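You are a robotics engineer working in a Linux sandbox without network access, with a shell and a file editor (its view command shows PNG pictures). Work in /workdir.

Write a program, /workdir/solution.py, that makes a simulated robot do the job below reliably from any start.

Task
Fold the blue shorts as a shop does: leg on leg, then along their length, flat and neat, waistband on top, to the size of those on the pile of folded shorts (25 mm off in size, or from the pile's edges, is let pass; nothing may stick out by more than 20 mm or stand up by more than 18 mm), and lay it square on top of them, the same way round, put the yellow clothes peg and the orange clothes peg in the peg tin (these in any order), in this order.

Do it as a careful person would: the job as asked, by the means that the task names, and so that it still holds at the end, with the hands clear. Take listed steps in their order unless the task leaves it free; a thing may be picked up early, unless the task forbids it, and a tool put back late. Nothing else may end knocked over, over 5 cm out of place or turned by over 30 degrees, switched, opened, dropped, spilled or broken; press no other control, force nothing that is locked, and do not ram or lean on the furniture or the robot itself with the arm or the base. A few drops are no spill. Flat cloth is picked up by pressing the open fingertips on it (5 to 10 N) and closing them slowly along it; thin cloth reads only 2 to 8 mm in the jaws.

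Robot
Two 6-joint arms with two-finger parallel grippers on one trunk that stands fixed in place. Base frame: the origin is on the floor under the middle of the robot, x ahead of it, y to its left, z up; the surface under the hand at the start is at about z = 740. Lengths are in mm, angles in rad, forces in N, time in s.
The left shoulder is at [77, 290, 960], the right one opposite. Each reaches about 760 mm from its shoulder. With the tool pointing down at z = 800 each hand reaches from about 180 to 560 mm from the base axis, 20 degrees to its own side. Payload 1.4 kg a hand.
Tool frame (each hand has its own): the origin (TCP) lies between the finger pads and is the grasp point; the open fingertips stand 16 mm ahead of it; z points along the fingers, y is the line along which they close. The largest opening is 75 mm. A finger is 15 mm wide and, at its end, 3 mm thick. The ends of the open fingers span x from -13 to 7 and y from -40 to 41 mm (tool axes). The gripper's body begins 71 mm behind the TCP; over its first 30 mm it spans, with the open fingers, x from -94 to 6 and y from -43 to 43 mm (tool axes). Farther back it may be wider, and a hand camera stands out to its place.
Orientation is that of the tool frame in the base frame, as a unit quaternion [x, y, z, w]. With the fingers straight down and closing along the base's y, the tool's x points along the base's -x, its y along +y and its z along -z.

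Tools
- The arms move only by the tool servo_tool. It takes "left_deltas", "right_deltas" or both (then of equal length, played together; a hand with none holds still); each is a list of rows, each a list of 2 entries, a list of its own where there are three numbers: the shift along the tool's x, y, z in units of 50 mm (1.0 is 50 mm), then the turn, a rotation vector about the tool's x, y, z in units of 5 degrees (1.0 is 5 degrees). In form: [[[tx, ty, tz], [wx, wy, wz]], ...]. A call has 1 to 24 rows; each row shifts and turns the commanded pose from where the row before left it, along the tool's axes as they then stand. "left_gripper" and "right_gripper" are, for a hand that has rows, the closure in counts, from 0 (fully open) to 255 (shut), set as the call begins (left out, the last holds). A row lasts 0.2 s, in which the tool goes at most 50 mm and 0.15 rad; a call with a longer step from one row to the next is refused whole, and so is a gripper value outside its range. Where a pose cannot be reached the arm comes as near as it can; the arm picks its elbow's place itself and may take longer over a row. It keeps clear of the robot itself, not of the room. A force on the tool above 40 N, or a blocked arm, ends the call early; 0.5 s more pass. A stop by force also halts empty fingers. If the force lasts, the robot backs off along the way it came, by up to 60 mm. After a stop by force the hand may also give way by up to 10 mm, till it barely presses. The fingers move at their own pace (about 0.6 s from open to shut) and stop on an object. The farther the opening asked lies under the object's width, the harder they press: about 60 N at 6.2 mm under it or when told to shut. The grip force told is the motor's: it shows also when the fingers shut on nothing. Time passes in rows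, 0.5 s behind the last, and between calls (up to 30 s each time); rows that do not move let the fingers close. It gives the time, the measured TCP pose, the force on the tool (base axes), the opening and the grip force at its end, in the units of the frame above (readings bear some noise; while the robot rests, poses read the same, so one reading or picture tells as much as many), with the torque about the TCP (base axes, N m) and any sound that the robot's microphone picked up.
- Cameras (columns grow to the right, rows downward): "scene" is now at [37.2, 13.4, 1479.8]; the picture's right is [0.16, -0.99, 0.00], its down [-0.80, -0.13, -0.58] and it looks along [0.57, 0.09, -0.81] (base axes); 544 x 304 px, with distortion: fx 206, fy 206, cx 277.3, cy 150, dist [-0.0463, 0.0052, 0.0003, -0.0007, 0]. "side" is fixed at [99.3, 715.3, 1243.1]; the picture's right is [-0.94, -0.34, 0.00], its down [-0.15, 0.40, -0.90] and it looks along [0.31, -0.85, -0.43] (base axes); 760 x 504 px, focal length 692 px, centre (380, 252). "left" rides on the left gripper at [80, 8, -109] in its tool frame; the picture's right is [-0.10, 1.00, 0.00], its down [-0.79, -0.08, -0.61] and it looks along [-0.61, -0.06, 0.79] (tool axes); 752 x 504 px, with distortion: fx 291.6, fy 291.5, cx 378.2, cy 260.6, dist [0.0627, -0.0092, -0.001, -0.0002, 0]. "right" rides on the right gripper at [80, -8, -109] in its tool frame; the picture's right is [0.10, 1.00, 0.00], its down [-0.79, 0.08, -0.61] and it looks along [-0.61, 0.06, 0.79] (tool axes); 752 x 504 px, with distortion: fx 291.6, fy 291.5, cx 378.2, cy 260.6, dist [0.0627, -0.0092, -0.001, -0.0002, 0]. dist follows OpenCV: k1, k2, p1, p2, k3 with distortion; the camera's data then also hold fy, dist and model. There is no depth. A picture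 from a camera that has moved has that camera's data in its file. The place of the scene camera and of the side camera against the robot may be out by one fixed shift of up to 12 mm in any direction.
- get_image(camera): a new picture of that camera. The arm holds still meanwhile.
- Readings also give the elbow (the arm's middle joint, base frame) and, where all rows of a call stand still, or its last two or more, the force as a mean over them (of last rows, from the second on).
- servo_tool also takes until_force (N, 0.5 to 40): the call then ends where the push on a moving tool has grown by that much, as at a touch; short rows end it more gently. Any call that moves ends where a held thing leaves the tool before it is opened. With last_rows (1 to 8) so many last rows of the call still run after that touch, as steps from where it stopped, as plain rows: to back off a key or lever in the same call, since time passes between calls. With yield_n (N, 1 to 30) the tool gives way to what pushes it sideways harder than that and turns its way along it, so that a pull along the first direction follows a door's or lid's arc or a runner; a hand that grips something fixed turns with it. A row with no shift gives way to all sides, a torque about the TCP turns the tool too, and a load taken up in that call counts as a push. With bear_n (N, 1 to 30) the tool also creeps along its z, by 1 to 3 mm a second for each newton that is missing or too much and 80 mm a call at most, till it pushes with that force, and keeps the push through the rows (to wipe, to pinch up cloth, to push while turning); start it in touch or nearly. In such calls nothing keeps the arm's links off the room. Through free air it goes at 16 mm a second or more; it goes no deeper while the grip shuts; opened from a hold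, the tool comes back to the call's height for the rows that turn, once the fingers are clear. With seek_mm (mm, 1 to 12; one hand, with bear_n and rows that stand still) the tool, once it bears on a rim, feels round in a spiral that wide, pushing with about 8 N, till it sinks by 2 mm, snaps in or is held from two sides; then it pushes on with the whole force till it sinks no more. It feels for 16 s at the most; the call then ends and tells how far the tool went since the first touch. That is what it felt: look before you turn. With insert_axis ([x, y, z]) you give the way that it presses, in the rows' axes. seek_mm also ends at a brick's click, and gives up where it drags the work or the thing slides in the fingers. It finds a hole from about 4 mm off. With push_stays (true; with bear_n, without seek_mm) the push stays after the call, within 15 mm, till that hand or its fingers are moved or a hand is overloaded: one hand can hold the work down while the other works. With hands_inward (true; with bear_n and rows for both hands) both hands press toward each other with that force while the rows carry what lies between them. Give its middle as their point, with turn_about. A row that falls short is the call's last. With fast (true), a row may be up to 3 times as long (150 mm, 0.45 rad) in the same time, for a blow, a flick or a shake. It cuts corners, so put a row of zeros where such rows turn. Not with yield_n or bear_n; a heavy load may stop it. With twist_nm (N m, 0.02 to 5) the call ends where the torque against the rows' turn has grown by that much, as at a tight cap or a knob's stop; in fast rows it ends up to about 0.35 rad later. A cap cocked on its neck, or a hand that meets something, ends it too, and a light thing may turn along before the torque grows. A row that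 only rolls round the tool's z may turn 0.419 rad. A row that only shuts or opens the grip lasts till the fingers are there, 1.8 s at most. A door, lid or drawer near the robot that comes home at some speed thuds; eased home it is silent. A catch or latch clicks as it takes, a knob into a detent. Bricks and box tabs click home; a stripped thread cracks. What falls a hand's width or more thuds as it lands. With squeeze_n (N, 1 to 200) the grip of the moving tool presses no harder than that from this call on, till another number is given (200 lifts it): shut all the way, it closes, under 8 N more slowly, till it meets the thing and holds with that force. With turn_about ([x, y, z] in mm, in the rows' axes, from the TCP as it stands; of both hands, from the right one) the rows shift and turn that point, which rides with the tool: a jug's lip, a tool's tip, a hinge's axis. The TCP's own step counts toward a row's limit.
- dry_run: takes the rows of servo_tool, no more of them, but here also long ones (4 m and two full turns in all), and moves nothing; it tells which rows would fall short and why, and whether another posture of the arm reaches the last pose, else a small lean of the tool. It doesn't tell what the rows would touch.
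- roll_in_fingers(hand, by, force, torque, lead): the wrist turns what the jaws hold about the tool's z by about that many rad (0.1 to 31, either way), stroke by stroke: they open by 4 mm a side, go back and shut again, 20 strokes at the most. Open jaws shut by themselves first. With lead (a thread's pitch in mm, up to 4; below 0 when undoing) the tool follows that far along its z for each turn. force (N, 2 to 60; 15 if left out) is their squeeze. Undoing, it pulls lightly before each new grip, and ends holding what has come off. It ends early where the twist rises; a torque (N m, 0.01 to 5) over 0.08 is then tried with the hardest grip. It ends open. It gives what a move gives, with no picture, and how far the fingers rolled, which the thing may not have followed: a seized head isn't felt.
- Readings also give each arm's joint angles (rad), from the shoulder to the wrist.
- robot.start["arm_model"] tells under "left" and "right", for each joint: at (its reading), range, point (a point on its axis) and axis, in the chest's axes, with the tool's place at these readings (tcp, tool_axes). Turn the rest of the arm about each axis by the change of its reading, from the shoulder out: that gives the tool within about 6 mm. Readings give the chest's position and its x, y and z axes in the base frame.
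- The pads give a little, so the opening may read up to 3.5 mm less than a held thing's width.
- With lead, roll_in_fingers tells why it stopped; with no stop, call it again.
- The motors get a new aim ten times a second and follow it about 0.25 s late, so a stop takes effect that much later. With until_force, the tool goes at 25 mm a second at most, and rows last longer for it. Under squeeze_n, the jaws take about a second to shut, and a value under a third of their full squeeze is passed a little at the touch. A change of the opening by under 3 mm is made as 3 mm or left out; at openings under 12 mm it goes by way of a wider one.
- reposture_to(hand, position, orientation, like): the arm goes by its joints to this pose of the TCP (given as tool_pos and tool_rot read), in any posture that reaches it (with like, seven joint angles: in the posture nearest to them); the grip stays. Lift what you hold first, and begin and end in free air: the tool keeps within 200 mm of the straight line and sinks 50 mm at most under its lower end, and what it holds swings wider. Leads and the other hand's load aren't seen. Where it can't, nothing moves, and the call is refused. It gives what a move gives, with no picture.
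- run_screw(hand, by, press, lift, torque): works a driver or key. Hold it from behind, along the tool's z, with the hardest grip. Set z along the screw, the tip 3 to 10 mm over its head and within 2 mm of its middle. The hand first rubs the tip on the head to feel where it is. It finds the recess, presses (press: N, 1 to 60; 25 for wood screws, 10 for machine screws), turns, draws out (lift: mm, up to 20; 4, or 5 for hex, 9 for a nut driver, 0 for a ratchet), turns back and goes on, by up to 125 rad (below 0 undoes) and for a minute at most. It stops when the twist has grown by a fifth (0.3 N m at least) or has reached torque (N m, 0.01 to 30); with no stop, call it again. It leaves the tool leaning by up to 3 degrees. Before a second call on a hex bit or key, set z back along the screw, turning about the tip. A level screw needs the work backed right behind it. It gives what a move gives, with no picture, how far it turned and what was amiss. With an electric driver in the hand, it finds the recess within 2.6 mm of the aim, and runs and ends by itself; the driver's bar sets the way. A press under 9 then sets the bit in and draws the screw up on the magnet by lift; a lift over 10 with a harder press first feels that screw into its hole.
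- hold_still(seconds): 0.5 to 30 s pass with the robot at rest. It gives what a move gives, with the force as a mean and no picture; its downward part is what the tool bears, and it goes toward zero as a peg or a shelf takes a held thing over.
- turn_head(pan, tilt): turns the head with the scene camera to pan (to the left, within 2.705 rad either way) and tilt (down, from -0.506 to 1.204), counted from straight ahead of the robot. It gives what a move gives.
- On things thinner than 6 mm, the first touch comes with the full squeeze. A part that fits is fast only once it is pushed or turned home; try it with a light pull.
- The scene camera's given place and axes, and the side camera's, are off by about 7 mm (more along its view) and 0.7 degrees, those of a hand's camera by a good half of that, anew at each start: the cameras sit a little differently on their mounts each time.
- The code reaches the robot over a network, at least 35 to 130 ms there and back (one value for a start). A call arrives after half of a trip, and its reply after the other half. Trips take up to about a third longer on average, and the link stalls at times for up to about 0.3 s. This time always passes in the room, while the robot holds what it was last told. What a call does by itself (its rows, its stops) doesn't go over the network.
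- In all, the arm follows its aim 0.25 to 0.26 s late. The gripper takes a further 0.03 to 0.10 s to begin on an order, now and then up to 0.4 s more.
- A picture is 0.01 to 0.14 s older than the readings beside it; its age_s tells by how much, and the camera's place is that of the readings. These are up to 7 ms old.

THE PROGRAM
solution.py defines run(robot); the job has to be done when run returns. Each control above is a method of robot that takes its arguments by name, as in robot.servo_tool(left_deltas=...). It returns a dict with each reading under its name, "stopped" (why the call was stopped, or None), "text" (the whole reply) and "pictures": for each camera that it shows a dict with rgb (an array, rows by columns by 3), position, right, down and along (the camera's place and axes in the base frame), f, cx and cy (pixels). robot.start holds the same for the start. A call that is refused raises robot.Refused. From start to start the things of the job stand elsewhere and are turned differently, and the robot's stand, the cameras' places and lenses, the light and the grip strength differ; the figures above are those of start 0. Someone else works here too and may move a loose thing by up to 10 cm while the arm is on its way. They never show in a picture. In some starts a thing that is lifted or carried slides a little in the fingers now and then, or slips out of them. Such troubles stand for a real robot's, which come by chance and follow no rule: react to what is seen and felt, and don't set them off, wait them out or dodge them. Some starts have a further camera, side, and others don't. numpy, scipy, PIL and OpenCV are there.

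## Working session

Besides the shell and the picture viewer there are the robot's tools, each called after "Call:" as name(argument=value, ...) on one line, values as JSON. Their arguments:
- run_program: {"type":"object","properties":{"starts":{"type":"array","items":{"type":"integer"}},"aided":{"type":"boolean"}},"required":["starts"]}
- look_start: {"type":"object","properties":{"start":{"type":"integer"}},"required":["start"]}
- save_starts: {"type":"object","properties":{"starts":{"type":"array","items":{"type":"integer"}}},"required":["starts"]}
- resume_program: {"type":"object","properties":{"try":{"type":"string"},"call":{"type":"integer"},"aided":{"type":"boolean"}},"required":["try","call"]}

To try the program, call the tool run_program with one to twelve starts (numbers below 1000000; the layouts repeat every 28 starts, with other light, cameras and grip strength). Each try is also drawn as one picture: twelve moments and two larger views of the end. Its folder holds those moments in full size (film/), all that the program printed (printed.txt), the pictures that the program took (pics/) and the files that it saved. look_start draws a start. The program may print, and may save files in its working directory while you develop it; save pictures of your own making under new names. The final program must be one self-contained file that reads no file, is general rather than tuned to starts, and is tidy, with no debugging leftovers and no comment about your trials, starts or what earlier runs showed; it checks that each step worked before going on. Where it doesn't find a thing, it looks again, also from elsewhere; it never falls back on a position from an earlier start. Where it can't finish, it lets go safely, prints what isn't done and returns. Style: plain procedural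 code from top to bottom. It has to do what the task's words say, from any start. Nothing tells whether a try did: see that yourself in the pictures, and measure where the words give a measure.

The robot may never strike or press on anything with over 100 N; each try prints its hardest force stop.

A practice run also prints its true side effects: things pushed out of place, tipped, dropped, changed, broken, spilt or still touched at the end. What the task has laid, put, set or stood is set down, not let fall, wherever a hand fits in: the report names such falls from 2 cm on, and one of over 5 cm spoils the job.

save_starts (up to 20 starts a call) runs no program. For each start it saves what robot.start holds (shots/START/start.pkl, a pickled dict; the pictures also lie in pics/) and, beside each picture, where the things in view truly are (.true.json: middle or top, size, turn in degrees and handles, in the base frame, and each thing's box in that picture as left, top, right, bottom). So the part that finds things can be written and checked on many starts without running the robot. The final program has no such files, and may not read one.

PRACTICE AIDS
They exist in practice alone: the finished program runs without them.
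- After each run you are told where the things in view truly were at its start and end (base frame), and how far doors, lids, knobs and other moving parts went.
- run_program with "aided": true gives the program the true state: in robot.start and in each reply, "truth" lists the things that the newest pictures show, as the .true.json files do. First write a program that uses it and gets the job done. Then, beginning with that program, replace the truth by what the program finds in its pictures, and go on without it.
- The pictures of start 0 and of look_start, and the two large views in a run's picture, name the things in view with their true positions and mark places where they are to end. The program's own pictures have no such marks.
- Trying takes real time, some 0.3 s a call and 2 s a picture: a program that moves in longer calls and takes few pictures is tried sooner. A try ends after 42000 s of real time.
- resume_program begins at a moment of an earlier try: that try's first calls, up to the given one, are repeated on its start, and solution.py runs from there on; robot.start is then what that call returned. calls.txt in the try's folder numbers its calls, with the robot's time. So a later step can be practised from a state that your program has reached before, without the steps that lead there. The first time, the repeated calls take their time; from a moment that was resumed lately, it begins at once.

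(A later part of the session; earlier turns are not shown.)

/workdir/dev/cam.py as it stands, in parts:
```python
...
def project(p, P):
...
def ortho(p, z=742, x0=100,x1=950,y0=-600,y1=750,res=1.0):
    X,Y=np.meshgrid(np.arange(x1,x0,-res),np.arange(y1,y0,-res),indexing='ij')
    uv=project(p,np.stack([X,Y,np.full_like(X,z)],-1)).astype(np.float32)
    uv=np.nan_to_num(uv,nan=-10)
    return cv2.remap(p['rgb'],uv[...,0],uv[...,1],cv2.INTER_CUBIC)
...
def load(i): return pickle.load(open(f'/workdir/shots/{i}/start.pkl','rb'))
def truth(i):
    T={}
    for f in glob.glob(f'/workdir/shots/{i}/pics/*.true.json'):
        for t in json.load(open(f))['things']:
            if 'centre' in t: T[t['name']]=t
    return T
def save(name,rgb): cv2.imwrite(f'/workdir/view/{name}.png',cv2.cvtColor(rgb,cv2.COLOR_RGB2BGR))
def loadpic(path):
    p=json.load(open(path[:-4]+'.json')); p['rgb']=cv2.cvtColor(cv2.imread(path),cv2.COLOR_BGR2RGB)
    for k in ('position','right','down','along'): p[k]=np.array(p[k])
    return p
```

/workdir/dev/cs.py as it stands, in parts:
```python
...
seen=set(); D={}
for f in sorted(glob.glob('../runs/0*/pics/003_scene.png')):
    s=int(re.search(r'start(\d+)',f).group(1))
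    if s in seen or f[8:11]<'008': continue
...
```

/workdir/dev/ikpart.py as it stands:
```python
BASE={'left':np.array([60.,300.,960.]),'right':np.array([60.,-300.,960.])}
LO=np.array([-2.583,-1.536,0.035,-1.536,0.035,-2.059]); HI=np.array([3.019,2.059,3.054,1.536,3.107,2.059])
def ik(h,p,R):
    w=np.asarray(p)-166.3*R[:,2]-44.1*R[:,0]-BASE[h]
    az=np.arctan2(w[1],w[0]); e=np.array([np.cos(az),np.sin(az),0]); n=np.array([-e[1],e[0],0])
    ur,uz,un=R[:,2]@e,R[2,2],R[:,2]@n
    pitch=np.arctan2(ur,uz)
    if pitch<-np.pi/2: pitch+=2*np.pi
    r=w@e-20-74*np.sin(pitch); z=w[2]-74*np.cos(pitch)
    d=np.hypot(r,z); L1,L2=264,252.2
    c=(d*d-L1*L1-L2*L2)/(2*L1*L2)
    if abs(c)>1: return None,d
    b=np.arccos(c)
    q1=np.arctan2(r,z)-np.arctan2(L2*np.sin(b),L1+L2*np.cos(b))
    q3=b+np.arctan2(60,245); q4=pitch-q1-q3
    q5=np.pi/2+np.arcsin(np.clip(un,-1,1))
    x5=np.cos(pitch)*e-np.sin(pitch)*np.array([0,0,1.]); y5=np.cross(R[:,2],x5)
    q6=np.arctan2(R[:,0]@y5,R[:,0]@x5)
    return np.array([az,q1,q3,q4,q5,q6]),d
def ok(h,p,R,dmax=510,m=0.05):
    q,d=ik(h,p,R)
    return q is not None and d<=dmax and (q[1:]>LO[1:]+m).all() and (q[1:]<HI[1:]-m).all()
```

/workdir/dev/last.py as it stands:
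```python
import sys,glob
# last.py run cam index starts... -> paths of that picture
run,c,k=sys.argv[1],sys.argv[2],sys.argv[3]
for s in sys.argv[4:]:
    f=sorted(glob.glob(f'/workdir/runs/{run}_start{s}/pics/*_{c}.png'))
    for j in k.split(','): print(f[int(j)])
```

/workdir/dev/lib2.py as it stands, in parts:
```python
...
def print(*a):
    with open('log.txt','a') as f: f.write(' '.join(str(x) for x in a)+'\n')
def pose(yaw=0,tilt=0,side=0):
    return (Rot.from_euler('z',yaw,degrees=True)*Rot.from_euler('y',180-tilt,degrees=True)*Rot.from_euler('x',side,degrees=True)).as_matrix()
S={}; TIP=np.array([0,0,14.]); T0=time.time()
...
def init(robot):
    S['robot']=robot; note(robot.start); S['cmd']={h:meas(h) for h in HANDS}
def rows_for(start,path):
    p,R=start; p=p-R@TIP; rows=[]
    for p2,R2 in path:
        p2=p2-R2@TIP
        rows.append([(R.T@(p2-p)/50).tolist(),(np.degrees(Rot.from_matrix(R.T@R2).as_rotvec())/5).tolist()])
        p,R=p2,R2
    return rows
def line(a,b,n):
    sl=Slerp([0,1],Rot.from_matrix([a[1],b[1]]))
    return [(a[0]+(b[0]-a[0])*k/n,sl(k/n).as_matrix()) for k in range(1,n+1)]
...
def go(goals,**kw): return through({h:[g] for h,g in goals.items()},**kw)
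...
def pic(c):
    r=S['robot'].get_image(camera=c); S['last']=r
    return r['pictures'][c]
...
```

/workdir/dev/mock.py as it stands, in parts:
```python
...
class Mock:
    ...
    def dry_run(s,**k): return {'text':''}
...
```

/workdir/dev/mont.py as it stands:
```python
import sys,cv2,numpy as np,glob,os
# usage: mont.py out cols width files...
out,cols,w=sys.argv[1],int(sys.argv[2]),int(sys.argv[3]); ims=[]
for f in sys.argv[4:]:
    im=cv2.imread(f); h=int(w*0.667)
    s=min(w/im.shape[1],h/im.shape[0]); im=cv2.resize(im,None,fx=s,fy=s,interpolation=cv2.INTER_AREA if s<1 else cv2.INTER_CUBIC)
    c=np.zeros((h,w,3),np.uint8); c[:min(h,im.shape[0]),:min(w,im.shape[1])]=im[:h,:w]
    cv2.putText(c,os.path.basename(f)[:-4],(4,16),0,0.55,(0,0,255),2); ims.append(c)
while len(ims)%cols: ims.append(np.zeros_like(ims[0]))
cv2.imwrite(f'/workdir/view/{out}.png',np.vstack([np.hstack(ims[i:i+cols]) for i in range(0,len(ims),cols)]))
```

View /workdir/view/a.png

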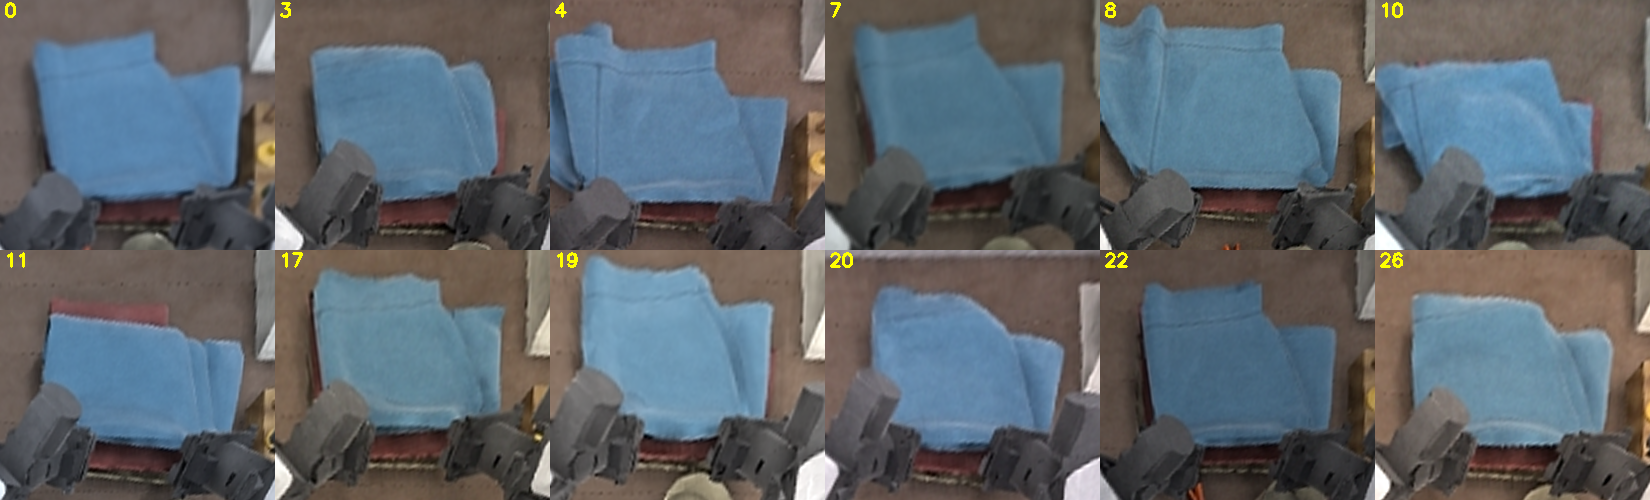

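```bash
cd /workdir; for b in 010 011 012; do echo == $b; for d in runs/${b}_*; do echo "${d##*start}: $(grep -h '^far' $d/log.txt | cut -c1-14) $(grep -h SWING $d/log.txt | sed -E 's/SWING //; s/ z \[.*//; s/\.//g; s/ +/ /g' | tr '\n' ';')"; done; done; grep -n -B12 -A6 "SWING" dev/e6.py | cut -c1-220
```

```text
== 010
10: far 30 end [ 5 (100, 1, 70, 'c') rows 8 dt 22 hem [ -61 -100] waist [ 49 105] 53;(100, 0, 70, 'd') rows 6 dt 20 hem [-98 -25] waist [154 32] 42;(100, 1, 70, 'd') rows 8 dt 22 hem [-64 -72] waist [ 67 103] 72;
11: far 30 end [ 5 (100, 1, 40, 'd') rows 8 dt 22 hem [-128 54] waist [130 -66] 94;(100, 0, 40, 'e') rows 5 dt 16 hem [-136 41] waist [107 -74] 46;(100, 1, 40, 'e') rows 7 dt 20 hem [-144 48] waist [ 35 -21] 7;
12: far 135 end [  (160, 0, 70, 'e') rows 5 dt 18 hem [-121 1] waist [ 90 -32] 124;(160, 1, 70, 'e') rows 7 dt 19 hem [-153 -5] waist [ 89 -49] 89;(160, 0, 70, 'a') rows 6 dt 18 hem [ -3 -33] waist [ 96 153] 109;
17: far 130 end [  (160, 0, 40, 'a') rows 6 dt 18 hem [67 29] waist [139 146] 133;(160, 1, 40, 'a') rows 8 dt 23 hem [42 16] waist [148 153] 163;(160, 0, 40, 'b') rows 6 dt 23 hem [91 68] waist [159 71] 169;
18: far 155 end [  (100, 0, 70, 'b') rows 6 dt 20 hem [33 28] waist [140 130] 111;(100, 1, 70, 'b') rows 8 dt 23 hem [28 28] waist [139 139] 137;(100, 0, 70, 'c') rows 6 dt 18 hem [43 15] waist [120 110] 106;
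19: far 155 end [  (100, 0, 40, 'c') rows 6 dt 17 hem [ 39 -121] waist [ 20 104] 55;(100, 1, 40, 'c') rows 8 dt 24 hem [ 19 -148] waist [-32 107] 3;(100, 0, 40, 'd') rows 6 dt 18 hem [ 29 -65] waist [ 48 116] 54;
20: far 115 end [  (160, 1, 70, 'c') rows 8 dt 22 hem [ 31 -28] waist [ 94 102] 99;(160, 0, 70, 'd') rows 6 dt 20 hem [46 -3] waist [100 100] 106;(160, 1, 70, 'd') rows 8 dt 23 hem [ 21 -54] waist [77 89] 103;
21: far 150 end [  (160, 1, 40, 'd') rows 8 dt 24 hem [69 37] waist [118 125] 129;(160, 0, 40, 'e') rows 5 dt 17 hem [72 6] waist [ 65 -18] 87;(160, 1, 40, 'e') rows 7 dt 24 hem [90 60] waist [81 2] 72;
26: far 85 end [ 5 (100, 1, 70, 'e') rows 7 dt 20 hem [-151 -13] waist [ 80 -33] 117;(100, 0, 70, 'a') rows 6 dt 18 hem [-53 -55] waist [101 115] 125;(100, 1, 70, 'a') rows 8 dt 22 hem [-52 -57] waist [107 122] 134;
3: far 130 end [  (100, 0, 40, 'a') rows 6 dt 18 hem [50 61] waist [123 122] 104;(100, 1, 40, 'a') rows 8 dt 21 hem [14 82] waist [136 141] 137;(100, 0, 40, 'b') rows 6 dt 19 hem [64 54] waist [132 114] 108;
6: far 130 end [  (160, 1, 70, 'a') rows 8 dt 24 hem [ 2 -50] waist [117 121] 87;(160, 0, 70, 'b') rows 6 dt 18 hem [82 13] waist [156 139] 118;(160, 1, 70, 'b') rows 8 dt 21 hem [ 46 -57] waist [160 158] 146;
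7: far 165 end [  (160, 1, 40, 'b') rows 8 dt 22 hem [-79 31] waist [143 26] 161;(160, 0, 40, 'c') rows 6 dt 18 hem [-30 11] waist [141 121] 140;(160, 1, 40, 'c') rows 8 dt 22 hem [100 -0] waist [144 202] 168;
== 011
0:  
12:  
13:  
17:  
18:  
19:  
20:  
22:  
27:  
3:  
5:  
7:  
== 012
0: far 280 ph 90  (0, 35, 'b') hem [-62 -98] waist [20 5] 7;
10: far 100 ph 90  (160, 20, 'b') hem [-167 29] waist [ 80 -65] 49;(240, 30, 'f') hem [-113 39] waist [96 18] 128;
11: far 85 ph 90 e (240, 30, 'f') hem [93 49] waist [-18 -61] -43;(240, 30, 'b') hem [96 78] waist [40 -4] 16;
17: far 185 ph 90  (160, 20, 'g') hem [66 0] waist [ 48 -32] 62;(240, 30, 'f') hem [114 110] waist [172 56] 140;
19: far 190 ph 90  (120, 35, 'b') hem [113 31] waist [144 64] 100;
20: far 150 ph 90  (240, 30, 'g') hem [ 8 12] waist [32 -1] 91;(160, 20, 'b') hem [25 26] waist [54 11] 103;
22: far 260 ph 90  (100, 35, 'b') hem [ 33 -28] waist [121 96] 97;
26: far 145 ph 90  (160, 30, 'f') hem [75 51] waist [ 19 -18] 29;(240, 30, 'b') hem [43 52] waist [55 19] 78;
3: far 180 ph 90  (240, 30, 'b') hem [75 35] waist [50 22] 34;(160, 30, 'f') hem [22 27] waist [42 9] 50;
4: far 280 ph 90  (0, 35, 'b') hem [-92 -79] waist [ 9 -9] 32;
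7: far 215 ph 90  (160, 35, 'b') hem [ 16 -28] waist [139 57] 135;
8: far 280 ph 80  (0, 35, 'b') hem [ -93 -119] waist [112 24] -22;
43-    Wl=278-w/2; top=772+Wl
44-    far=max([d for d in range(0,260,5) if all(okt(h,at(end+d*f,top+60,yaw,80)[h],497) for h in HANDS)],default=0)
45-    F=end+far*f; print('far',far,'end',end,'F',F)
46-    for j,(D,pre,c,prof) in enumerate(trials):
47-        z=top+c; x=0 if pre else -D
48-        path([(F+x*f,z+15,yaw,80)],step=35); still(HANDS,5)
49-        for h in HANDS: E[h]=np.array([0,0,(ctip(h)-tip(h))[2]])
50-        path([(F+x*f,z,yaw,80)])
51-        R=([(-D/2,0),(-D,0)] if pre else [])+[(-D/2,0)]+PROF[prof]
52-        t0=S['r']['time_s']
53-        path([(F+dx*f,z+dz,yaw,80+min(0,dz+100)*0.15) for dx,dz in R],step=149,turn=0.44,fast=True)
54-        dt=S['r']['time_s']-t0; pic('side'); t=shorts() or (pic('scene'),shorts())[1]; c_=np.array(t['own_corners'])
55:        print('SWING',trials[j],'rows',len(R),'dt',round(dt,2),'hem',((c_[:2]-F)@f).round(),'waist',((c_[2:]-F)@f).round(),round((np.array(t['neck'])-F)@f),'z',c_[:,2].round(),'w',width(L),width(RR))
56-        path([(F-40*f,top-40,yaw,80)],step=35)
57-    path([(F,top+15,yaw,80)],step=35); still(HANDS,4)
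58-    back=F-(Wl-10)*f
59-    path([(F,top-5,yaw,80),(F-45*f,top-35,yaw,80),(back,812,yaw,50)],step=22); st('down',HANDS); pic('side'); pic('scene'); tr()
60-    d=(end-back)@f
61-    still([RR],grip={RR:22}); shift({RR:-30*f+[0,0,50]},step=20)
```

```bash
cd /workdir; grep -n -B8 -A3 "SWING" dev/e8.py | cut -c1-240; grep -n -A5 "def profile" dev/e8.py dev/e7.py; grep -h SWING runs/013*/log.txt | sed -E 's/SWING //; s/ z \[.*//; s/\.//g; s/ +/ /g' | sort | tr '\n' ';'
```

```text
76-        z=top+c; p0=ph-D/8
77-        if j: path([(F-40*f,top-20,yaw,ph)],step=35)
78-        path([(F-D*f,z+20,yaw,p0)],step=40,turn=0.145); still(HANDS,4)
79-        for h in HANDS: E[h]=np.array([0,(ctip(h)-tip(h))[1],(ctip(h)-tip(h))[2]])
80-        path([(F-D*f,z,yaw,p0)]); st('ready',HANDS)
81-        if D: path([(F-D/2*f,z,yaw,(p0+ph)/2)]+[(F+dx*f,z+dz,yaw,ph+min(0,dz+100)*0.15) for dx,dz in PROF[prof]],step=149,turn=0.44,fast=True)
82-        else: path([(F,top-5,yaw,ph),(F-45*f,top-35,yaw,ph),(F-170*f,top-130,yaw,max(50,ph-20))],step=25)
83-        pic('scene'); t=shorts(); c_=np.array(t['own_corners'])
84:        print('SWING',trials[j],'hem',((c_[:2]-F)@f).round(),'waist',((c_[2:]-F)@f).round(),round((np.array(t['neck'])-F)@f),'z',c_[:,2].round(),'w',width(L),width(RR),'need',165-far,241-far)
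85-    mid=end+min(far-50,50)*f
86-    path([(mid,830,yaw,next((p for p in (50,55,60,65) if okt(L,at(mid,830,yaw,p)[L])),70)),(end+15*f,800,yaw,50)],step=20); trim((end+15*f,795,yaw,50)); st('near',HANDS)
87-    path([(end,785,yaw,50)],step=15); trim((end,785,yaw,50)); st('down',HANDS); report(pile,yaw)
(100, 45, 'b') hem [ 27 -35] waist [136 114] 102;(160, 35, 'b') hem [66 32] waist [61 1] 86;(160, 35, 'b') hem [70 71] waist [49 -9] 48;(160, 35, 'f') hem [-156 53] waist [ 0 -100] 55;(160, 35, 'f') hem [101 57] waist [83 23] 131;(160, 35, 'h') hem [ 9 -15] waist [123 -11] 68;(160, 50, 'b') hem [ 15 -10] waist [143 32] 153;(160, 50, 'b') hem [ 9 -9] waist [69 11] 61;(160, 50, 'b') hem [24 -3] waist [138 2] 97;(160, 50, 'b') hem [26 5] waist [ 89 -11] 16;(160, 50, 'b') hem [27 25] waist [50 -0] 13;(160, 50, 'b') hem [33 13] waist [ 22 -12] 27;(160, 50, 'b') hem [50 24] waist [71 1] 32;(160, 60, 'b') hem [-113 25] waist [105 -19] 107;(160, 60, 'b') hem [58 40] waist [167 19] 114;(160, 60, 'f') hem [100 63] waist [114 27] 144;(160, 60, 'h') hem [71 52] waist [83 22] 123;(160, 60, 'h') hem [85 49] waist [92 18] 124;(160, 85, 'b') hem [65 53] waist [164 50] 147;(160, 85, 'f') hem [115 96] waist [172 113] 172;(160, 85, 'f') hem [89 78] waist [173 47] 139;(160, 85, 'h') hem [103 85] waist [165 35] 142;(160, 85, 'h') hem [67 38] waist [156 98] 150;(220, 35, 'b') hem [101 65] waist [131 67] 145;(220, 35, 'b') hem [8 6] waist [ 33 -15] 23;(220, 35, 'f') hem [ 14 -22] waist [ 6 -35] -19;(220, 35, 'f') hem [20 14] waist [ 23 -24] 73;(220, 35, 'h') hem [-13 -5] waist [ -7 -42] 43;(220, 60, 'b') hem [16 -4] waist [133 -2] 63;(220, 60, 'b') hem [9 3] waist [155 54] 129;(220, 60, 'f') hem [-6 19] waist [137 157] 150;(220, 60, 'f') hem [52 68] waist [141 40] 99;(220, 60, 'f') hem [73 44]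 waist [100 77] 48;(220, 60, 'f') hem [75 59] waist [151 40] 97;(220, 60, 'f') hem [98 67] waist [51 -6] 46;(220, 60, 'h') hem [10 8] waist [35 -4] 73;(220, 60, 'h') hem [72 51] waist [50 -2] 59;(220, 85, 'b') hem [ 24 -31] waist [118 137] 119;(220, 85, 'b') hem [84 57] waist [138 147] 127;(220, 85, 'f') hem [-32 5] waist [142 190] 160;(220, 85, 'f') hem [98 70] waist [157 60] 167;(220, 85, 'h') hem [60 24] waist [140 15] 75;(280, 35, 'b') hem [109 43] waist [169 59] 143;(280, 35, 'b') hem [68 48] waist [142 137] 140;(280, 35, 'f') hem [69 53] waist [170 55] 129;(280, 35, 'h') hem [114 92] waist [54 1] 9;(280, 60, 'b') hem [111 38] waist [148 86] 122;(280, 60, 'f') hem [69 41] waist [108 99] 75;(280, 60, 'f') hem [76 47] waist [151 124] 129;(280, 60, 'h') hem [-16 88] waist [173 228] 182;(280, 60, 'h') hem [116 89] waist [181 88] 173;(280, 85, 'b') hem [41 44] waist [126 135] 134;(280, 85, 'b') hem [64 34] waist [77 58] 60;(280, 85, 'f') hem [-27 -43] waist [168 102] 69;(280, 85, 'f') hem [36 28] waist [166 79] 168;(280, 85, 'h') hem [135 104] waist [190 117] 175;
```

```bash
cd /workdir; grep -n -A3 "^PROF" dev/e6.py dev/e8.py | cut -c1-420; sed -n 24,43p dev/e6.py | cut -c1-220; grep -h -E "^(hang|close|down)" -A1 runs/010_start{17,3}/log.txt | cut -c1-150; cat dev/chain.py | head -60
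```

```text
dev/e6.py:22:PROF={'a':[(0,0),(0,-50),(0,-100),(-10,-135),(-30,-165)],'b':[(0,0),(0,-80),(0,-140),(-20,-170),(-40,-190)],
dev/e6.py-23-      'c':[(0,0),(0,-30),(0,-130),(-20,-180),(-40,-200)],'d':[(0,0),(0,0),(-10,-110),(-30,-180),(-50,-200)],
dev/e6.py-24-      'e':[(0,-40),(0,-130),(-20,-180),(-40,-200)]}
dev/e6.py-25-def fold2(o,a,pile,yaw,w,depth,slow,trials):
--
dev/e8.py:47:PROF={'b':[(0,0),(0,-80),(0,-140),(-20,-165),(-40,-180)],'f':[(0,0),(0,-120),(0,-170),(-25,-185)],'g':[(0,-20),(0,-130),(-10,-175),(-35,-185)]}
dev/e8.py-48-def fold2(o,a,pile,yaw,trials,rel):
dev/e8.py-49-    V={L:25,RR:245}; w=75
dev/e8.py-50-    P={h:o+202*dirv(a)-V[h]*dirv(a+90) for h in HANDS}
      'e':[(0,-40),(0,-130),(-20,-180),(-40,-200)]}
def fold2(o,a,pile,yaw,w,depth,slow,trials):
    V={L:32,RR:250}
    P={h:o+202*dirv(a)-V[h]*dirv(a+90) for h in HANDS}
    tr_=next((t for t in (15,20,25,30,35) if okt(RR,(P[RR]+[0,0,800],Rz(a)@pose(80,t)),495)),40)
    B={L:pose(-90,33),RR:pose(80,tr_)}
    go({h:(P[h]+[0,(60 if h==L else -60),860],Rz(a)@B[h]) for h in HANDS},step=48,turn=0.145,grip={h:w for h in HANDS})
    todo=list(HANDS); press({h:(P[h][:2],Rz(a)@B[h]) for h in HANDS},width=w,z=744,depth=depth)
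    shut(HANDS,slow); st('close2',HANDS); pic(RR)
    for k in range(2):
        todo=[h for h in HANDS if width(h)<5]
        if not todo: break
        still(todo,grip={h:w for h in todo}); shift({h:(0,0,-8) for h in todo}); shut(todo,True); st('retry',HANDS); pic(RR)
    def at(c,z,a,ph): return {h:(np.array([c[0],c[1],z])+(141-V[h])*dirv(a+90),Rz(a)@Ry(-ph)@B[h]) for h in HANDS}
    E={h:np.zeros(3) for h in HANDS}
    def path(L_,**kw): through({h:[(at(*q)[h][0]+E[h],at(*q)[h][1]) for q in L_] for h in HANDS},**kw)
    c0=(P[L]+P[RR])/2
    path([(c0,800,a,0),(c0+[10,0,0],1050,a,45)],step=35)
    f=dirv(yaw); end=np.array([pile[0],pile[1],0])+(-139+w/2-5)*f+(158-141)*dirv(yaw+90)
    Wl=278-w/2; top=772+Wl
close t=10.5 | l [289 505 743] d=[ 2  1 16] Fz=12.4 w=3.6
arc t=18.4 | l [304 -88 777] d=[-1  3  4] Fz=-0.9 w=3.6
--
close2 t=38.0 | l [471 169 750] d=[14  1 21] Fz=7.4 w=6.8 | r [457 -38 749] d=[ 6  8 20] Fz=6.0 w=6.8
far 130 end [ 507.3 -267.     0. ] F [ 637.1 -260.2    0. ]
--
down t=70.7 | l [ 397 -171  823] d=[ 3 -8  0] Fz=-3.5 w=5.0 | r [ 412 -378  821] d=[6 3 0] Fz=-2.1 w=5.8
   truth top 834.0 corners [[598, -427, 778], [585, -407, 780], [650, -317, 787], [618, -265, 773]] neck [643, -126, 789]
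--
close t=9.7 | l [289 505 742] d=[ 2  1 15] Fz=11.4 w=2.1
arc t=17.5 | l [307 -86 778] d=[2 5 5] Fz=-0.7 w=2.1
--
close2 t=37.9 | l [479 170 749] d=[15 -6 20] Fz=7.1 w=2.1 | r [479 -36 751] d=[12  8 22] Fz=7.3 w=3.4
   !! left hand out of reach, approached as far as the arm can: row 1 (row 1: the arm can't take that pose from this posture; short by 0.0 mm and 0.07
--
down t=84.7 | l [ 403 -140  832] d=[ -9   2 -26] Fz=-3.5 w=5.5 | r [ 429 -355  826] d=[6 4 2] Fz=-3.2 w=3.9
   truth top 828.0 corners [[607, -392, 774], [641, -326, 782], [666, -226, 790], [660, -248, 779]] neck [633, -85, 748]
import numpy as np
def sim(paths,Ln=245.,drag=0.0,Lg=22.,mu=0.6,tau=0.08,T=None,n=20,dt=0.0005):
    """paths: (B,K,2) hand aims at 0.2 s; returns tip x history"""
    B,K,_=paths.shape; ds=Ln/n; g=9810.; T=T or 0.2*K+0.8
    X=np.zeros((B,n+1,2)); X[:,:,0]=paths[:,0,0,None]; X[:,:,1]=paths[:,0,1,None]-ds*np.arange(n+1)
    V=np.zeros_like(X); h=paths[:,0].copy(); h1=h.copy(); kb=g*Lg**3/ds**4; ks=1.2e6; H=[]
    for s in range(int(T/dt)):
        t=s*dt/0.2; k=min(int(t),K-2); a=min(t-k,1); aim=paths[:,k]*(1-a)+paths[:,k+1]*a
        h1+=(aim-h1)*dt/tau; h+=(h1-h)*dt/tau
        A=np.zeros_like(X); A[...,1]=-g
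        d=X[:,1:]-X[:,:-1]; l=np.linalg.norm(d,axis=2,keepdims=True); e=d/l
        f=(ks*(l-ds)+200*((V[:,1:]-V[:,:-1])*e).sum(2,keepdims=True))*e; A[:,:-1]+=f; A[:,1:]-=f
        c=kb*(X[:,2:]-2*X[:,1:-1]+X[:,:-2])+20*(V[:,2:]-2*V[:,1:-1]+V[:,:-2]); A[:,2:]-=c; A[:,1:-1]+=2*c; A[:,:-2]-=c
        A-=drag*V
        V+=A*dt; low=X[...,1]+V[...,1]*dt<0
        dv=np.where(low,-X[...,1]/dt-V[...,1],0); V[...,1]+=dv
        V[...,0]-=np.sign(V[...,0])*np.minimum(abs(V[...,0]),mu*abs(dv))
        X+=V*dt; V[:,0]=(h-X[:,0]+V[:,0]*dt)/dt; X[:,0]=h
        if s%100==0: H.append(X.copy())
    return np.array(H)
if __name__=='__main__':
    C=[]
    for D,pre in ((100,0),(100,1),(160,0),(160,1)):
      for c in (15,40):
        for z1 in (0,25,50):
          for z2,z3,x3 in ((50,50,0),(50,50,-30),(80,60,0),(80,60,-30),(100,60,0)):
            z=245+c; P=[(0,z),(-D/2,z),(-D,z)] if pre else [(-D,z)]*3
            P+=[(-D/2,z),(0,z-z1),(0,z-z1-z2),(x3,z-z1-z2-z3)]
            zz=P[-1][1]; P+=[(x3-10*k,max(zz-30*k,60)) for k in (1,2)]
            C.append(((D,pre,c,z1,z2,z3,x3),P))
    paths=np.array([c[1] for c in C],float)
    R=[sim(paths,drag=d,tau=t)[-1,:,-1,0] for d,t in ((0.3,0.06),(2,0.06),(0.3,0.11),(2,0.11))]
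    R=np.array(R).T
    for key in sorted({c[0][:2] for c in C}):
        idx=[i for i,c in enumerate(C) if c[0][:2]==key]
        for i in sorted(idx,key=lambda i:-R[i].min())[:4]: print(C[i][0],R[i].round())
```

```bash
cd /workdir/dev; cat > e10.py <<'E'
def main(robot):
    init(robot)
    go({RR:([330,-220,900],pose(0,0))},step=100,turn=0.3,fast=True)
    first=True
    for y in (-161,-360):
      for hd in (0,30,60,90,-40,-90):
        for tl in (0,-10,-20):
          out=[]
          for x in (200,215,230,250,275):
            R=pose(hd,tl); rows=rows_for(S['cmd'][RR],[(np.array([x+60,y,800.]),R),(np.array([x,y,744.]),R)])
            r=robot.dry_run(right_deltas=rows)
            if first: print(r); first=False
            out.append(r['text'][:150].replace('\n',' '))
          print(y,hd,tl,out)
E
cat lib2.py ikpart.py e10.py > ../solution.py
```

```text
(no output)
```

Call:
run_program(starts=[8], aided=true)

```text
start 8: the program ran to its end; ended at 14 s after 181 calls; force stops 0; side effects: none; picture: runs/014_start8/film.png
truly, at the start (base frame, mm): blue shorts middle [403.0, 210.0, 743.0], its own corners (two of the hem, then the upper outer ends) [[165.0, -107.0, 746.0], [165.0, 527.0, 746.0], [645.0, 408.0, 747.0], [644.0, 15.0, 750.0]], the middle of its top edge [645.0, 210.0, 743.0], 100% lying open; yellow clothes peg middle [211.0, -161.0, 748.0], turned 6.0 degrees; peg tin top [229.0, -360.0, 744.0], turned -89.0 degrees; orange clothes peg middle [258.0, -270.0, 748.0], turned 8.0 degrees; peg tin middle [229.0, -360.0, 765.0], turned -89.0 degrees; folded red shorts middle [482.0, -279.0, 764.0], turned -91.0 degrees; folded beige shorts middle [476.0, -274.0, 748.0], turned -94.0 degrees; red stopper middle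 [293.0, -495.0, 785.0], turned -90.0 degrees; green stopper middle [345.0, -495.0, 785.0], turned -90.0 degrees; mustard lid middle [406.0, -495.0, 774.0], turned -90.0 degrees; cruet post middle [465.0, -495.0, 806.0], turned -90.0 degrees; mustard pot middle [285.0, -605.0, 762.0], turned -90.0 degrees
truly, at the end (base frame, mm): blue shorts middle [403.0, 210.0, 743.0], its own corners (two of the hem, then the upper outer ends) [[165.0, -107.0, 746.0], [165.0, 527.0, 746.0], [645.0, 408.0, 747.0], [644.0, 15.0, 750.0]], the middle of its top edge [645.0, 210.0, 743.0], 100% lying open; yellow clothes peg middle [211.0, -161.0, 748.0], turned 6.0 degrees; peg tin top [229.0, -360.0, 744.0], turned -89.0 degrees; orange clothes peg middle [258.0, -270.0, 748.0], turned 8.0 degrees; folded red shorts middle [482.0, -279.0, 764.0], turned -91.0 degrees; folded beige shorts middle [476.0, -274.0, 748.0], turned -94.0 degrees; peg tin middle [229.0, -360.0, 765.0], turned -89.0 degrees; green stopper middle [345.0, -495.0, 785.0], turned -90.0 degrees; red stopper middle [293.0, -495.0, 785.0], turned -90.0 degrees; mustard lid middle [406.0, -495.0, 774.0], turned -90.0 degrees; cruet post middle [465.0, -495.0, 806.0], turned -90.0 degrees; mustard pot middle [285.0, -605.0, 762.0], turned -90.0 degrees
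```

```bash
cd /workdir; head -c 700 runs/014_start8/log.txt; echo; python3 - <<'E'
import ast,collections
C=collections.OrderedDict()
for l in open('/workdir/runs/014_start8/log.txt').read().split('\n')[1:]:
    if '[' not in l: continue
    a,b=l.split('[',1); v=ast.literal_eval('['+b)
    import re
    v=[re.sub(r'[\d.]+','#',x)[:110] for x in v]
    print(a,''.join(str(C.setdefault(x,len(C))) for x in v),end=' | ')
print(); [print(v,k) for k,v in C.items()]
E
cd dev; python3 mont.py a 2 760 ../shots/8/pics/000_side.png $(python3 last.py 013 right 1 8) 2>&1 | tail -1; ls ../shots/8/pics
```

```text
{'stopped': None, 'text': 'every row is in reach', 'every row is in reach': '', 'truth': [{'name': 'blue shorts', 'centre': [403.0, 210.0, 743.0], 'corners': [[165.0, -107.0, 746.0], [644.0, 15.0, 750.0], [645.0, 408.0, 747.0], [165.0, 527.0, 746.0]], 'top_z': 757.0, 'own_corners': [[165.0, -107.0, 746.0], [165.0, 527.0, 746.0], [645.0, 408.0, 747.0], [644.0, 15.0, 750.0]], 'lies_open': 1.0, 'neck': [645.0, 210.0, 743.0]}, {'name': 'yellow clothes peg', 'centre': [211.0, -161.0, 748.0], 'size': [76.0, 23.0, 17.0], 'yaw': 6.0, 'tilt': 0, 'foot_top_z': [740.0, 757.0]}, {'name': 'peg tin', 'top': [229.0, -360.0, 744.0], 'size': [74.0, 74.0], 'yaw': -89.0}, {'name': 'orange clothes peg', 'centre
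-161 0 0  00000 | -161 0 -10  00000 | -161 0 -20  00000 | -161 30 0  00000 | -161 30 -10  00000 | -161 30 -20  00000 | -161 60 0  11000 | -161 60 -10  22333 | -161 60 -20  22222 | -161 90 0  11000 | -161 90 -10  22222 | -161 90 -20  22222 | -161 -40 0  10000 | -161 -40 -10  00000 | -161 -40 -20  00000 | -161 -90 0  44400 | -161 -90 -10  11000 | -161 -90 -20  11000 | -360 0 0  00000 | -360 0 -10  00000 | -360 0 -20  00000 | -360 30 0  00000 | -360 30 -10  00000 | -360 30 -20  00000 | -360 60 0  11000 | -360 60 -10  10000 | -360 60 -20  10000 | -360 90 0  11000 | -360 90 -10  11000 | -360 90 -20  11000 | -360 -40 0  10000 | -360 -40 -10  00000 | -360 -40 -20  00000 | -360 -90 0  11000 | -360 -90 -10  11000 | -360 -90 -20  11000 | 
0 every row is in reach
1 right hand would fall short: row # (row #: the arm would meet the robot's body; short by # mm and # rad; no cl
2 right hand would fall short: row #, # (row #: the arm would meet the other arm; short by # mm and # rad; no cl
3 right hand would fall short: row # (row #: the arm would meet the other arm; short by # mm and # rad; another 
4 right hand would fall short: row # (row #: joint # at its end (# is at the shoulder); short by # mm and # rad;
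000_left.json
000_left.png
000_left.true.json
000_right.json
000_right.png
000_right.true.json
000_scene.json
000_scene.png
000_scene.true.json
000_side.json
000_side.png
000_side.true.json
```

```bash
cd /workdir; grep -A7 "clothes peg \[" runs/013_start8/log.txt | cut -c1-150; ls runs/013_start8/film; cd dev; python3 mont.py a 2 760 ../shots/8/pics/000_side.png ../runs/013_start8/film/$(ls ../runs/013_start8/film | sed -n 11p)
```

```text
yellow clothes peg [ 211. -161.    0.] 6.0 [ 229. -360.    0.] (6.0, -38, 0)
   STOP stopped in row 2 (right hand): the force on the tool passed its limit at 40 N (the readings are from after the stop); the commanded pose is no
peg t=89.9 | r [ 206 -163  750] d=[0 0 0] Fz=-0.1 w=41.8
grip t=91.9 | r [ 206 -163  750] d=[0 0 0] Fz=-0.7 w=20.4
over t=93.9 | r [ 232 -364  821] d=[ 3  5 -4] Fz=0.1 w=20.4
in t=97.0 | r [ 207 -374  793] d=[-18   0  52] Fz=19.9 w=20.4
    {'name': 'yellow clothes peg', 'centre': [213.0, -375.0, 752.0], 'size': [76.0, 23.0, 17.0], 'yaw': 2.0, 'tilt': 0, 'foot_top_z': [744.0, 761.0]}
orange clothes peg [ 258. -270.    0.] 8.0 [ 208. -369.    0.] (8.0, -38, 0)
peg t=106.3 | r [ 261 -268  784] d=[ 5  4 53] Fz=27.6 w=42.0
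grip t=109.3 | r [ 261 -276  785] d=[ 5 -4 53] Fz=27.0 w=1.7
over t=111.1 | r [ 208 -354  821] d=[ 0  6 -4] Fz=-2.8 w=0.0
in t=114.2 | r [ 196 -362  791] d=[-10   3  49] Fz=23.4 w=0.0
    {'name': 'orange clothes peg', 'centre': [254.0, -266.0, 748.0], 'size': [76.0, 23.0, 17.0], 'yaw': 11.0, 'tilt': 0, 'foot_top_z': [740.0, 757.0]}
00_0s.png
01_13s.png
02_26s.png
03_42s.png
04_52s.png
05_58s.png
06_70s.png
07_77s.png
08_85s.png
09_101s.png
10_109s.png
11_119s.png
```

View /workdir/view/a.png

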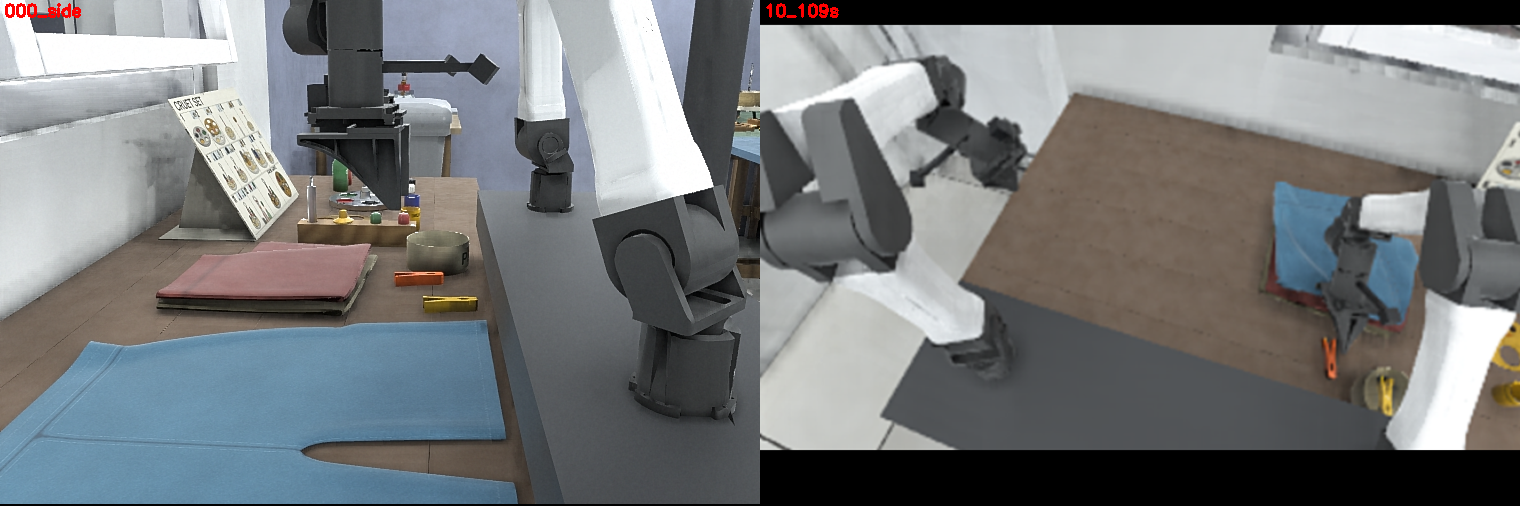

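```bash
cd /workdir/dev; python3 - <<'E'
from cam import *
np.set_printoptions(precision=0,suppress=True)
s=load(8); p=s['pictures']['side']
def ray(p,u,v): return np.array(p['along'])+(u-p['cx'])/p['f']*np.array(p['right'])+(v-p['cy'])/p['f']*np.array(p['down'])
for z in (860,885,900):
  print(z,[np.array(p['position'])+ray(p,u,v)*(z-p['position'][2])/ray(p,u,v)[2] for u,v in ((478,192),(565,503),(530,503),(685,400),(550,208))])
q=loadpic('../runs/013_start8/pics/003_scene.png')
for z in (860,885,900):
  im=ortho(q,z,50,300,-1,1,1.0)[:,0].astype(int); d=np.abs(np.diff(im.sum(1))); k=np.argsort(-d)[:3]; print(z,300-k)
# camera stalk in side view: left hand tool frame
from scipy.spatial.transform import Rotation as Rot
R=Rot.from_quat(s['left_tool_rot']).as_matrix(); t=np.array(s['left_tool_pos'])
for u,v in ((500,68),(485,53),(485,85),(470,68),(385,66),(297,140),(408,140),(405,208),(385,208)):
    r=ray(p,u,v); c=np.array(p['position']); k=((t-c)@R[:,1])/(r@R[:,1]); print((u,v),R.T@(c+k*r-t))
E
```

```text
860 [array([ 162., -413.,  860.]), array([164., 423., 860.]), array([183., 424., 860.]), array([ 62., 302., 860.]), array([  60., -299.,  860.])]
885 [array([ 170., -289.,  885.]), array([172., 458., 885.]), array([189., 459., 885.]), array([ 81., 350., 885.]), array([  79., -186.,  885.])]
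900 [array([ 175., -214.,  900.]), array([177., 479., 900.]), array([192., 480., 900.]), array([ 92., 378., 900.]), array([  91., -119.,  900.])]
860 [168 167 166]
885 [162 161 163]
900 [158 159 157]
(500, 68) [  97.    0. -123.]
(485, 53) [  81.    0. -137.]
(485, 85) [  83.   -0. -106.]
(470, 68) [  67.    0. -122.]
(385, 66) [ -18.   -0. -123.]
(297, 140) [-110.   -0.  -47.]
(408, 140) [  7.  -0. -49.]
(405, 208) [ 5. -0. 23.]
(385, 208) [-16.  -0.  23.]
```

```bash
cd /workdir/dev; cat > see.py <<'E'
import cv2, numpy as np
from scipy.optimize import least_squares
from scipy.spatial.transform import Rotation as Rot
from cam import project
def turned(p,a):
    c,s=np.cos(np.radians(a)),np.sin(np.radians(a)); return np.asarray(p,float)@np.array([[c,s],[-s,c]])
def top_view(pic,z,box,step):
    x,y=np.meshgrid(np.arange(box[0],box[1],step),np.arange(box[2],box[3],step),indexing='ij')
    px=np.nan_to_num(project(pic,np.dstack([x,y,np.full(x.shape,z)])),nan=-9).astype(np.float32)
    return cv2.remap(pic['rgb'].astype(np.float32),px[...,0],px[...,1],cv2.INTER_LINEAR,borderValue=(np.nan,)*3),np.dstack([x,y])
def blue(v): return (v[...,2]-v[...,0]>0.065*v.sum(-1)+3)&(v[...,1]>1.07*v[...,0])
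def red(v): return (v[...,0]>1.42*v[...,1])&(v[...,1]<1.25*v[...,2])&(v[...,0]>50)
def edge(pic,test,z,box,step):
    v,xy=top_view(pic,z,box,step); m=cv2.morphologyEx(test(v).astype(np.uint8),cv2.MORPH_OPEN,np.ones((3,3)))
    c=max(cv2.findContours(m,cv2.RETR_EXTERNAL,cv2.CHAIN_APPROX_NONE)[0],key=cv2.contourArea)[:,0]
    return xy[c[:,1],c[:,0]]
def gaps(p,o):
    a=np.array(o,float); d=np.roll(a,-1,0)-a; r=p[:,None]-a
    t=np.clip((r*d).sum(-1)/(d*d).sum(-1),0,1)
    return np.linalg.norm(r-t[...,None]*d,axis=-1).min(1)
E
cat > ol.py <<'E'
from see import *; import cam,glob,re
H=[(180,0),(172,12),(130,22),(0,40),(0,317),(165,293),(185,282),(255,272),(330,255),(400,225),(440,202),(480,196)]
O=H+[(u,-v) for u,v in H[:0:-1]]
P=[(0,0),(278,0),(278,-196),(235,-200),(205,-220),(200,-317),(0,-290)]
A=np.zeros((760,1100,3),np.uint8); acc=[];acp=[];seen=set()
for f in sorted(glob.glob('../runs/0*/pics/003_scene.png')):
    s=int(re.search(r'start(\d+)',f).group(1))
    if s in seen or f[8:11]<'008' or s==8: continue
    seen.add(s); T=cam.truth(s); p=cam.loadpic(f); c=np.array(T['blue shorts']['own_corners'])[:2,:2].mean(0)
    e=edge(p,blue,745,(150,950,-300,750),1.0)[::4]
    q=least_squares(lambda q:gaps(turned(e-q[:2],-q[2])/q[3],O),[*c,0,1],loss='cauchy',f_scale=4,x_scale=[1,1,.1,.003]).x
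    l=turned(e-q[:2],-q[2])/q[3]; acc.append(l)
    r=T['folded red shorts']; g=np.array(r['centre'][:2])+turned((-139,158),r['yaw']+90)
    e=edge(p,red,772,(g[0]-60,g[0]+340,g[1]-370,g[1]+60),1.0)[::3]
    k=least_squares(lambda k:gaps(turned(e-k[:2],-k[2])/q[3],P),[*g,0],loss='cauchy',f_scale=4).x
    acp.append(turned(e-k[:2],-k[2])/q[3]); print(s,(q[:2]-c).round(),q[2].round(1),q[3].round(3),'pile',(k[:2]-g).round(),(k[2]-r['yaw']-90).round(1))
def px(l,ox,oy): return np.c_[ox-l[:,1]*1.4,oy-l[:,0]*1.4].round().astype(int)
A=np.full((760,1500,3),255,np.uint8)
for ls,o,ox in ((acc,O,470),(acp,P,980)):
    for u in range(0,500,50): cv2.line(A,(0,720-int(u*1.4)),(1500,720-int(u*1.4)),(220,220,220))
    for v in range(-350,350 if ox<500 else 1,50): cv2.line(A,(ox-int(v*1.4),0),(ox-int(v*1.4),760),(220,220,220))
    for x,y in px(np.vstack(ls),ox,720): A[y,x]=(0,0,255)
    cv2.polylines(A,[px(np.array(o,float),ox,720)],True,(255,0,0),1)
cam.save('a',A)
l=np.vstack(acc); l[:,1]=abs(l[:,1])
for u in (10,50,100,130,150,160,170,180,190,220,260,300,340,380,410,430,440,450,470):
    m=abs(l[:,0]-u)<2; o=l[m&(l[:,1]>150),1]; i=l[m&(l[:,1]<80),1]; print(u,np.median(o).round(),np.median(i).round() if len(i) else '',end='; ')
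E
python3 ol.py
```

```text
0 [-9.  6.] -0.1 1.019 pile [-29.  -3.] 1.2
12 [9. 3.] 0.2 1.002 pile [-1.  1.] 1.1
13 [-3. 11.] 0.0 1.008 pile [-11.  20.] 0.4
17 [20. 12.] -0.3 0.996 pile [ 9. 12.] 0.0
18 [ 0. -7.] -0.2 0.999 pile [-5. -6.] 0.1
19 [ 7. 16.] 0.2 1.018 pile [-2.  9.] 1.9
20 [ -9. -14.] 0.3 0.974 pile [-22.  -6.] 1.3
22 [ 5. -3.] 0.2 0.983 pile [-3. 14.] 0.4
27 [-4. -4.] -0.0 1.002 pile [-9. -5.] 0.9
3 [-8. -5.] -0.2 0.988 pile [-15.  -3.] -0.3
5 [-14.   9.] 0.2 1.011 pile [-15.  14.] -0.1
7 [8. 8.] 0.6 1.007 pile [ 7. 21.] 0.9
10 [-1. -5.] -0.4 0.986 pile [-9. -7.] 0.1
11 [-6. -8.] 0.0 0.998 pile [-21.   7.] 1.1
21 [-4.  0.] 0.4 0.994 pile [-9. 17.] 1.0
26 [ 1. -2.] -0.1 0.975 pile [-9.  4.] 0.5
6 [-7. -1.] 0.0 1.007 pile [-11.  10.] 0.2
4 [-2.  3.] -0.5 0.986 pile [-18.   6.] 0.9
25 [-2. 23.] -0.4 1.02 pile [-4. 14.] -0.6
9 [-2. -2.] -0.5 0.973 pile [-24.  -4.] 1.7
10 315.0 34.0; 50 312.0 30.0; 100 307.0 25.0; 130 305.0 22.0; 150 302.0 20.0; 160 301.0 18.0; 170 299.0 15.0; 180 293.0 10.0; 190 286.0 1.0; 220 282.0 ; 260 275.0 ; 300 264.0 ; 340 248.0 ; 380 230.0 ; 410 214.0 ; 430 203.0 ; 440 199.0 ; 450 197.0 ; 470 196.0 ; 
```

View /workdir/view/a.png

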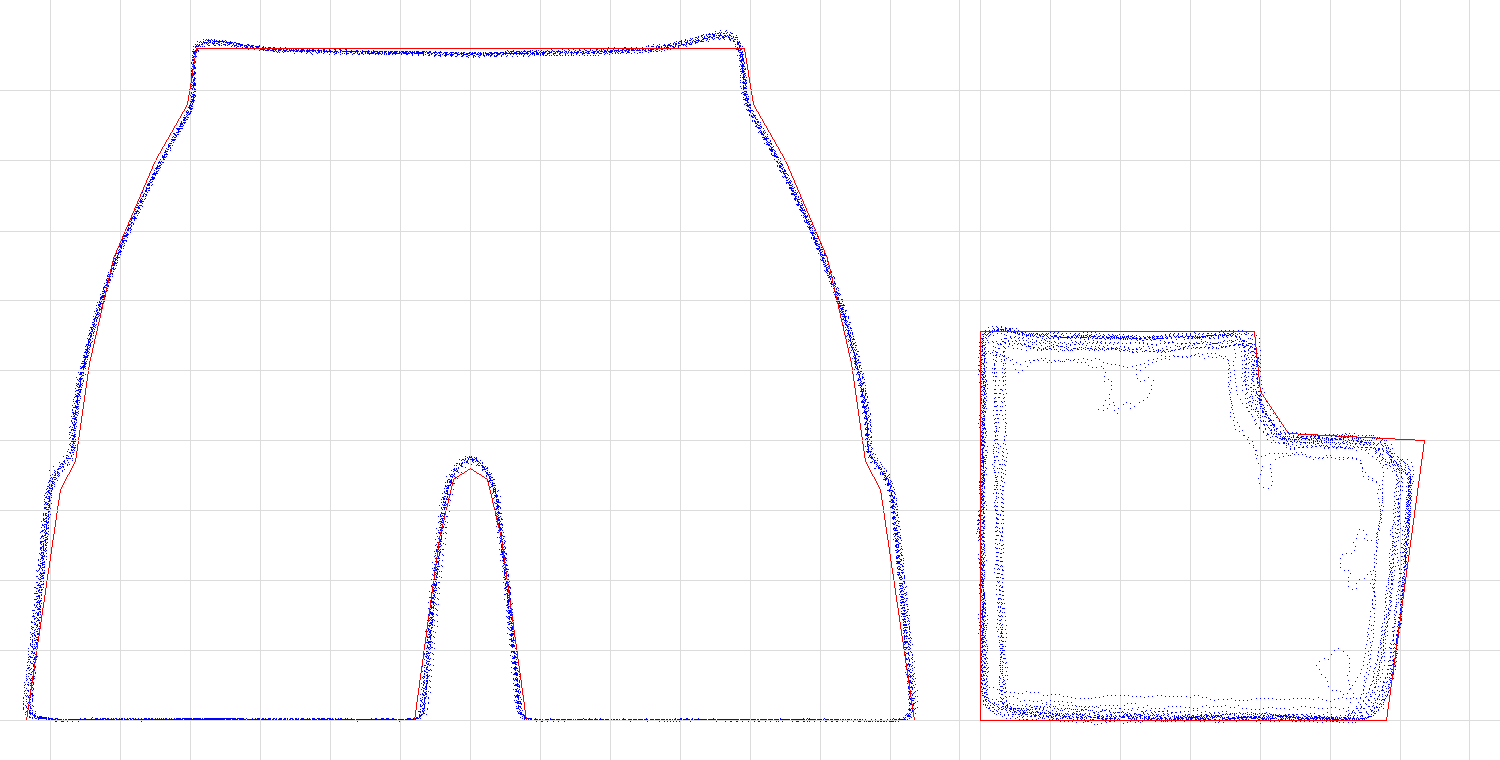

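```bash
cd /workdir/dev; cat >> see.py <<'E'
def balanced(pic):
    v=pic['rgb'].astype(np.float32)+1; a=np.log(v[...,0]/v[...,1]); b=np.log(v[...,1]/v[...,2])
    t=(a>0.07)&(a<0.3)&(b>0)&(b<0.28)&(v[...,1]>50)&(v[...,1]<165)
    return dict(pic,rgb=v*np.float32([np.exp(0.16-np.median(a[t])),1,np.exp(np.median(b[t])-0.12)]),table=np.median(v[...,1][t]))
E
cat > pc.py <<'E'
from see import *; import cam,glob,re
ims=[]
for f in ['012_start0','013_start10','013_start11','013_start26','013_start25','013_start8']:
    p=balanced(cam.loadpic(f'../runs/{f}/pics/003_scene.png')); s=int(f.split('start')[1]); T=cam.truth(s); y0=T['blue shorts']['centre'][1]; x0=T['blue shorts']['centre'][0]-238
    v,xy=top_view(p,750,(x0-40,x0+380,y0-900,y0-290),1.85); v=np.nan_to_num(v[::-1,::-1],nan=1)
    a=np.log(v[...,0]/v[...,1]); b=np.log(v[...,1]/v[...,2])
    def g(x,lo,hi): return cv2.applyColorMap(np.clip((x-lo)/(hi-lo)*255,0,255).astype(np.uint8),cv2.COLORMAP_JET)[...,::-1]
    ims.append(np.vstack([np.clip(v,0,255).astype(np.uint8),g(a,-0.1,0.9),g(b,-0.1,1.2),g(np.log(v[...,1]/p['table']),-1,1)]))
cam.save('a',np.hstack(ims))
E
python3 pc.py
```

```text
(no output)
```

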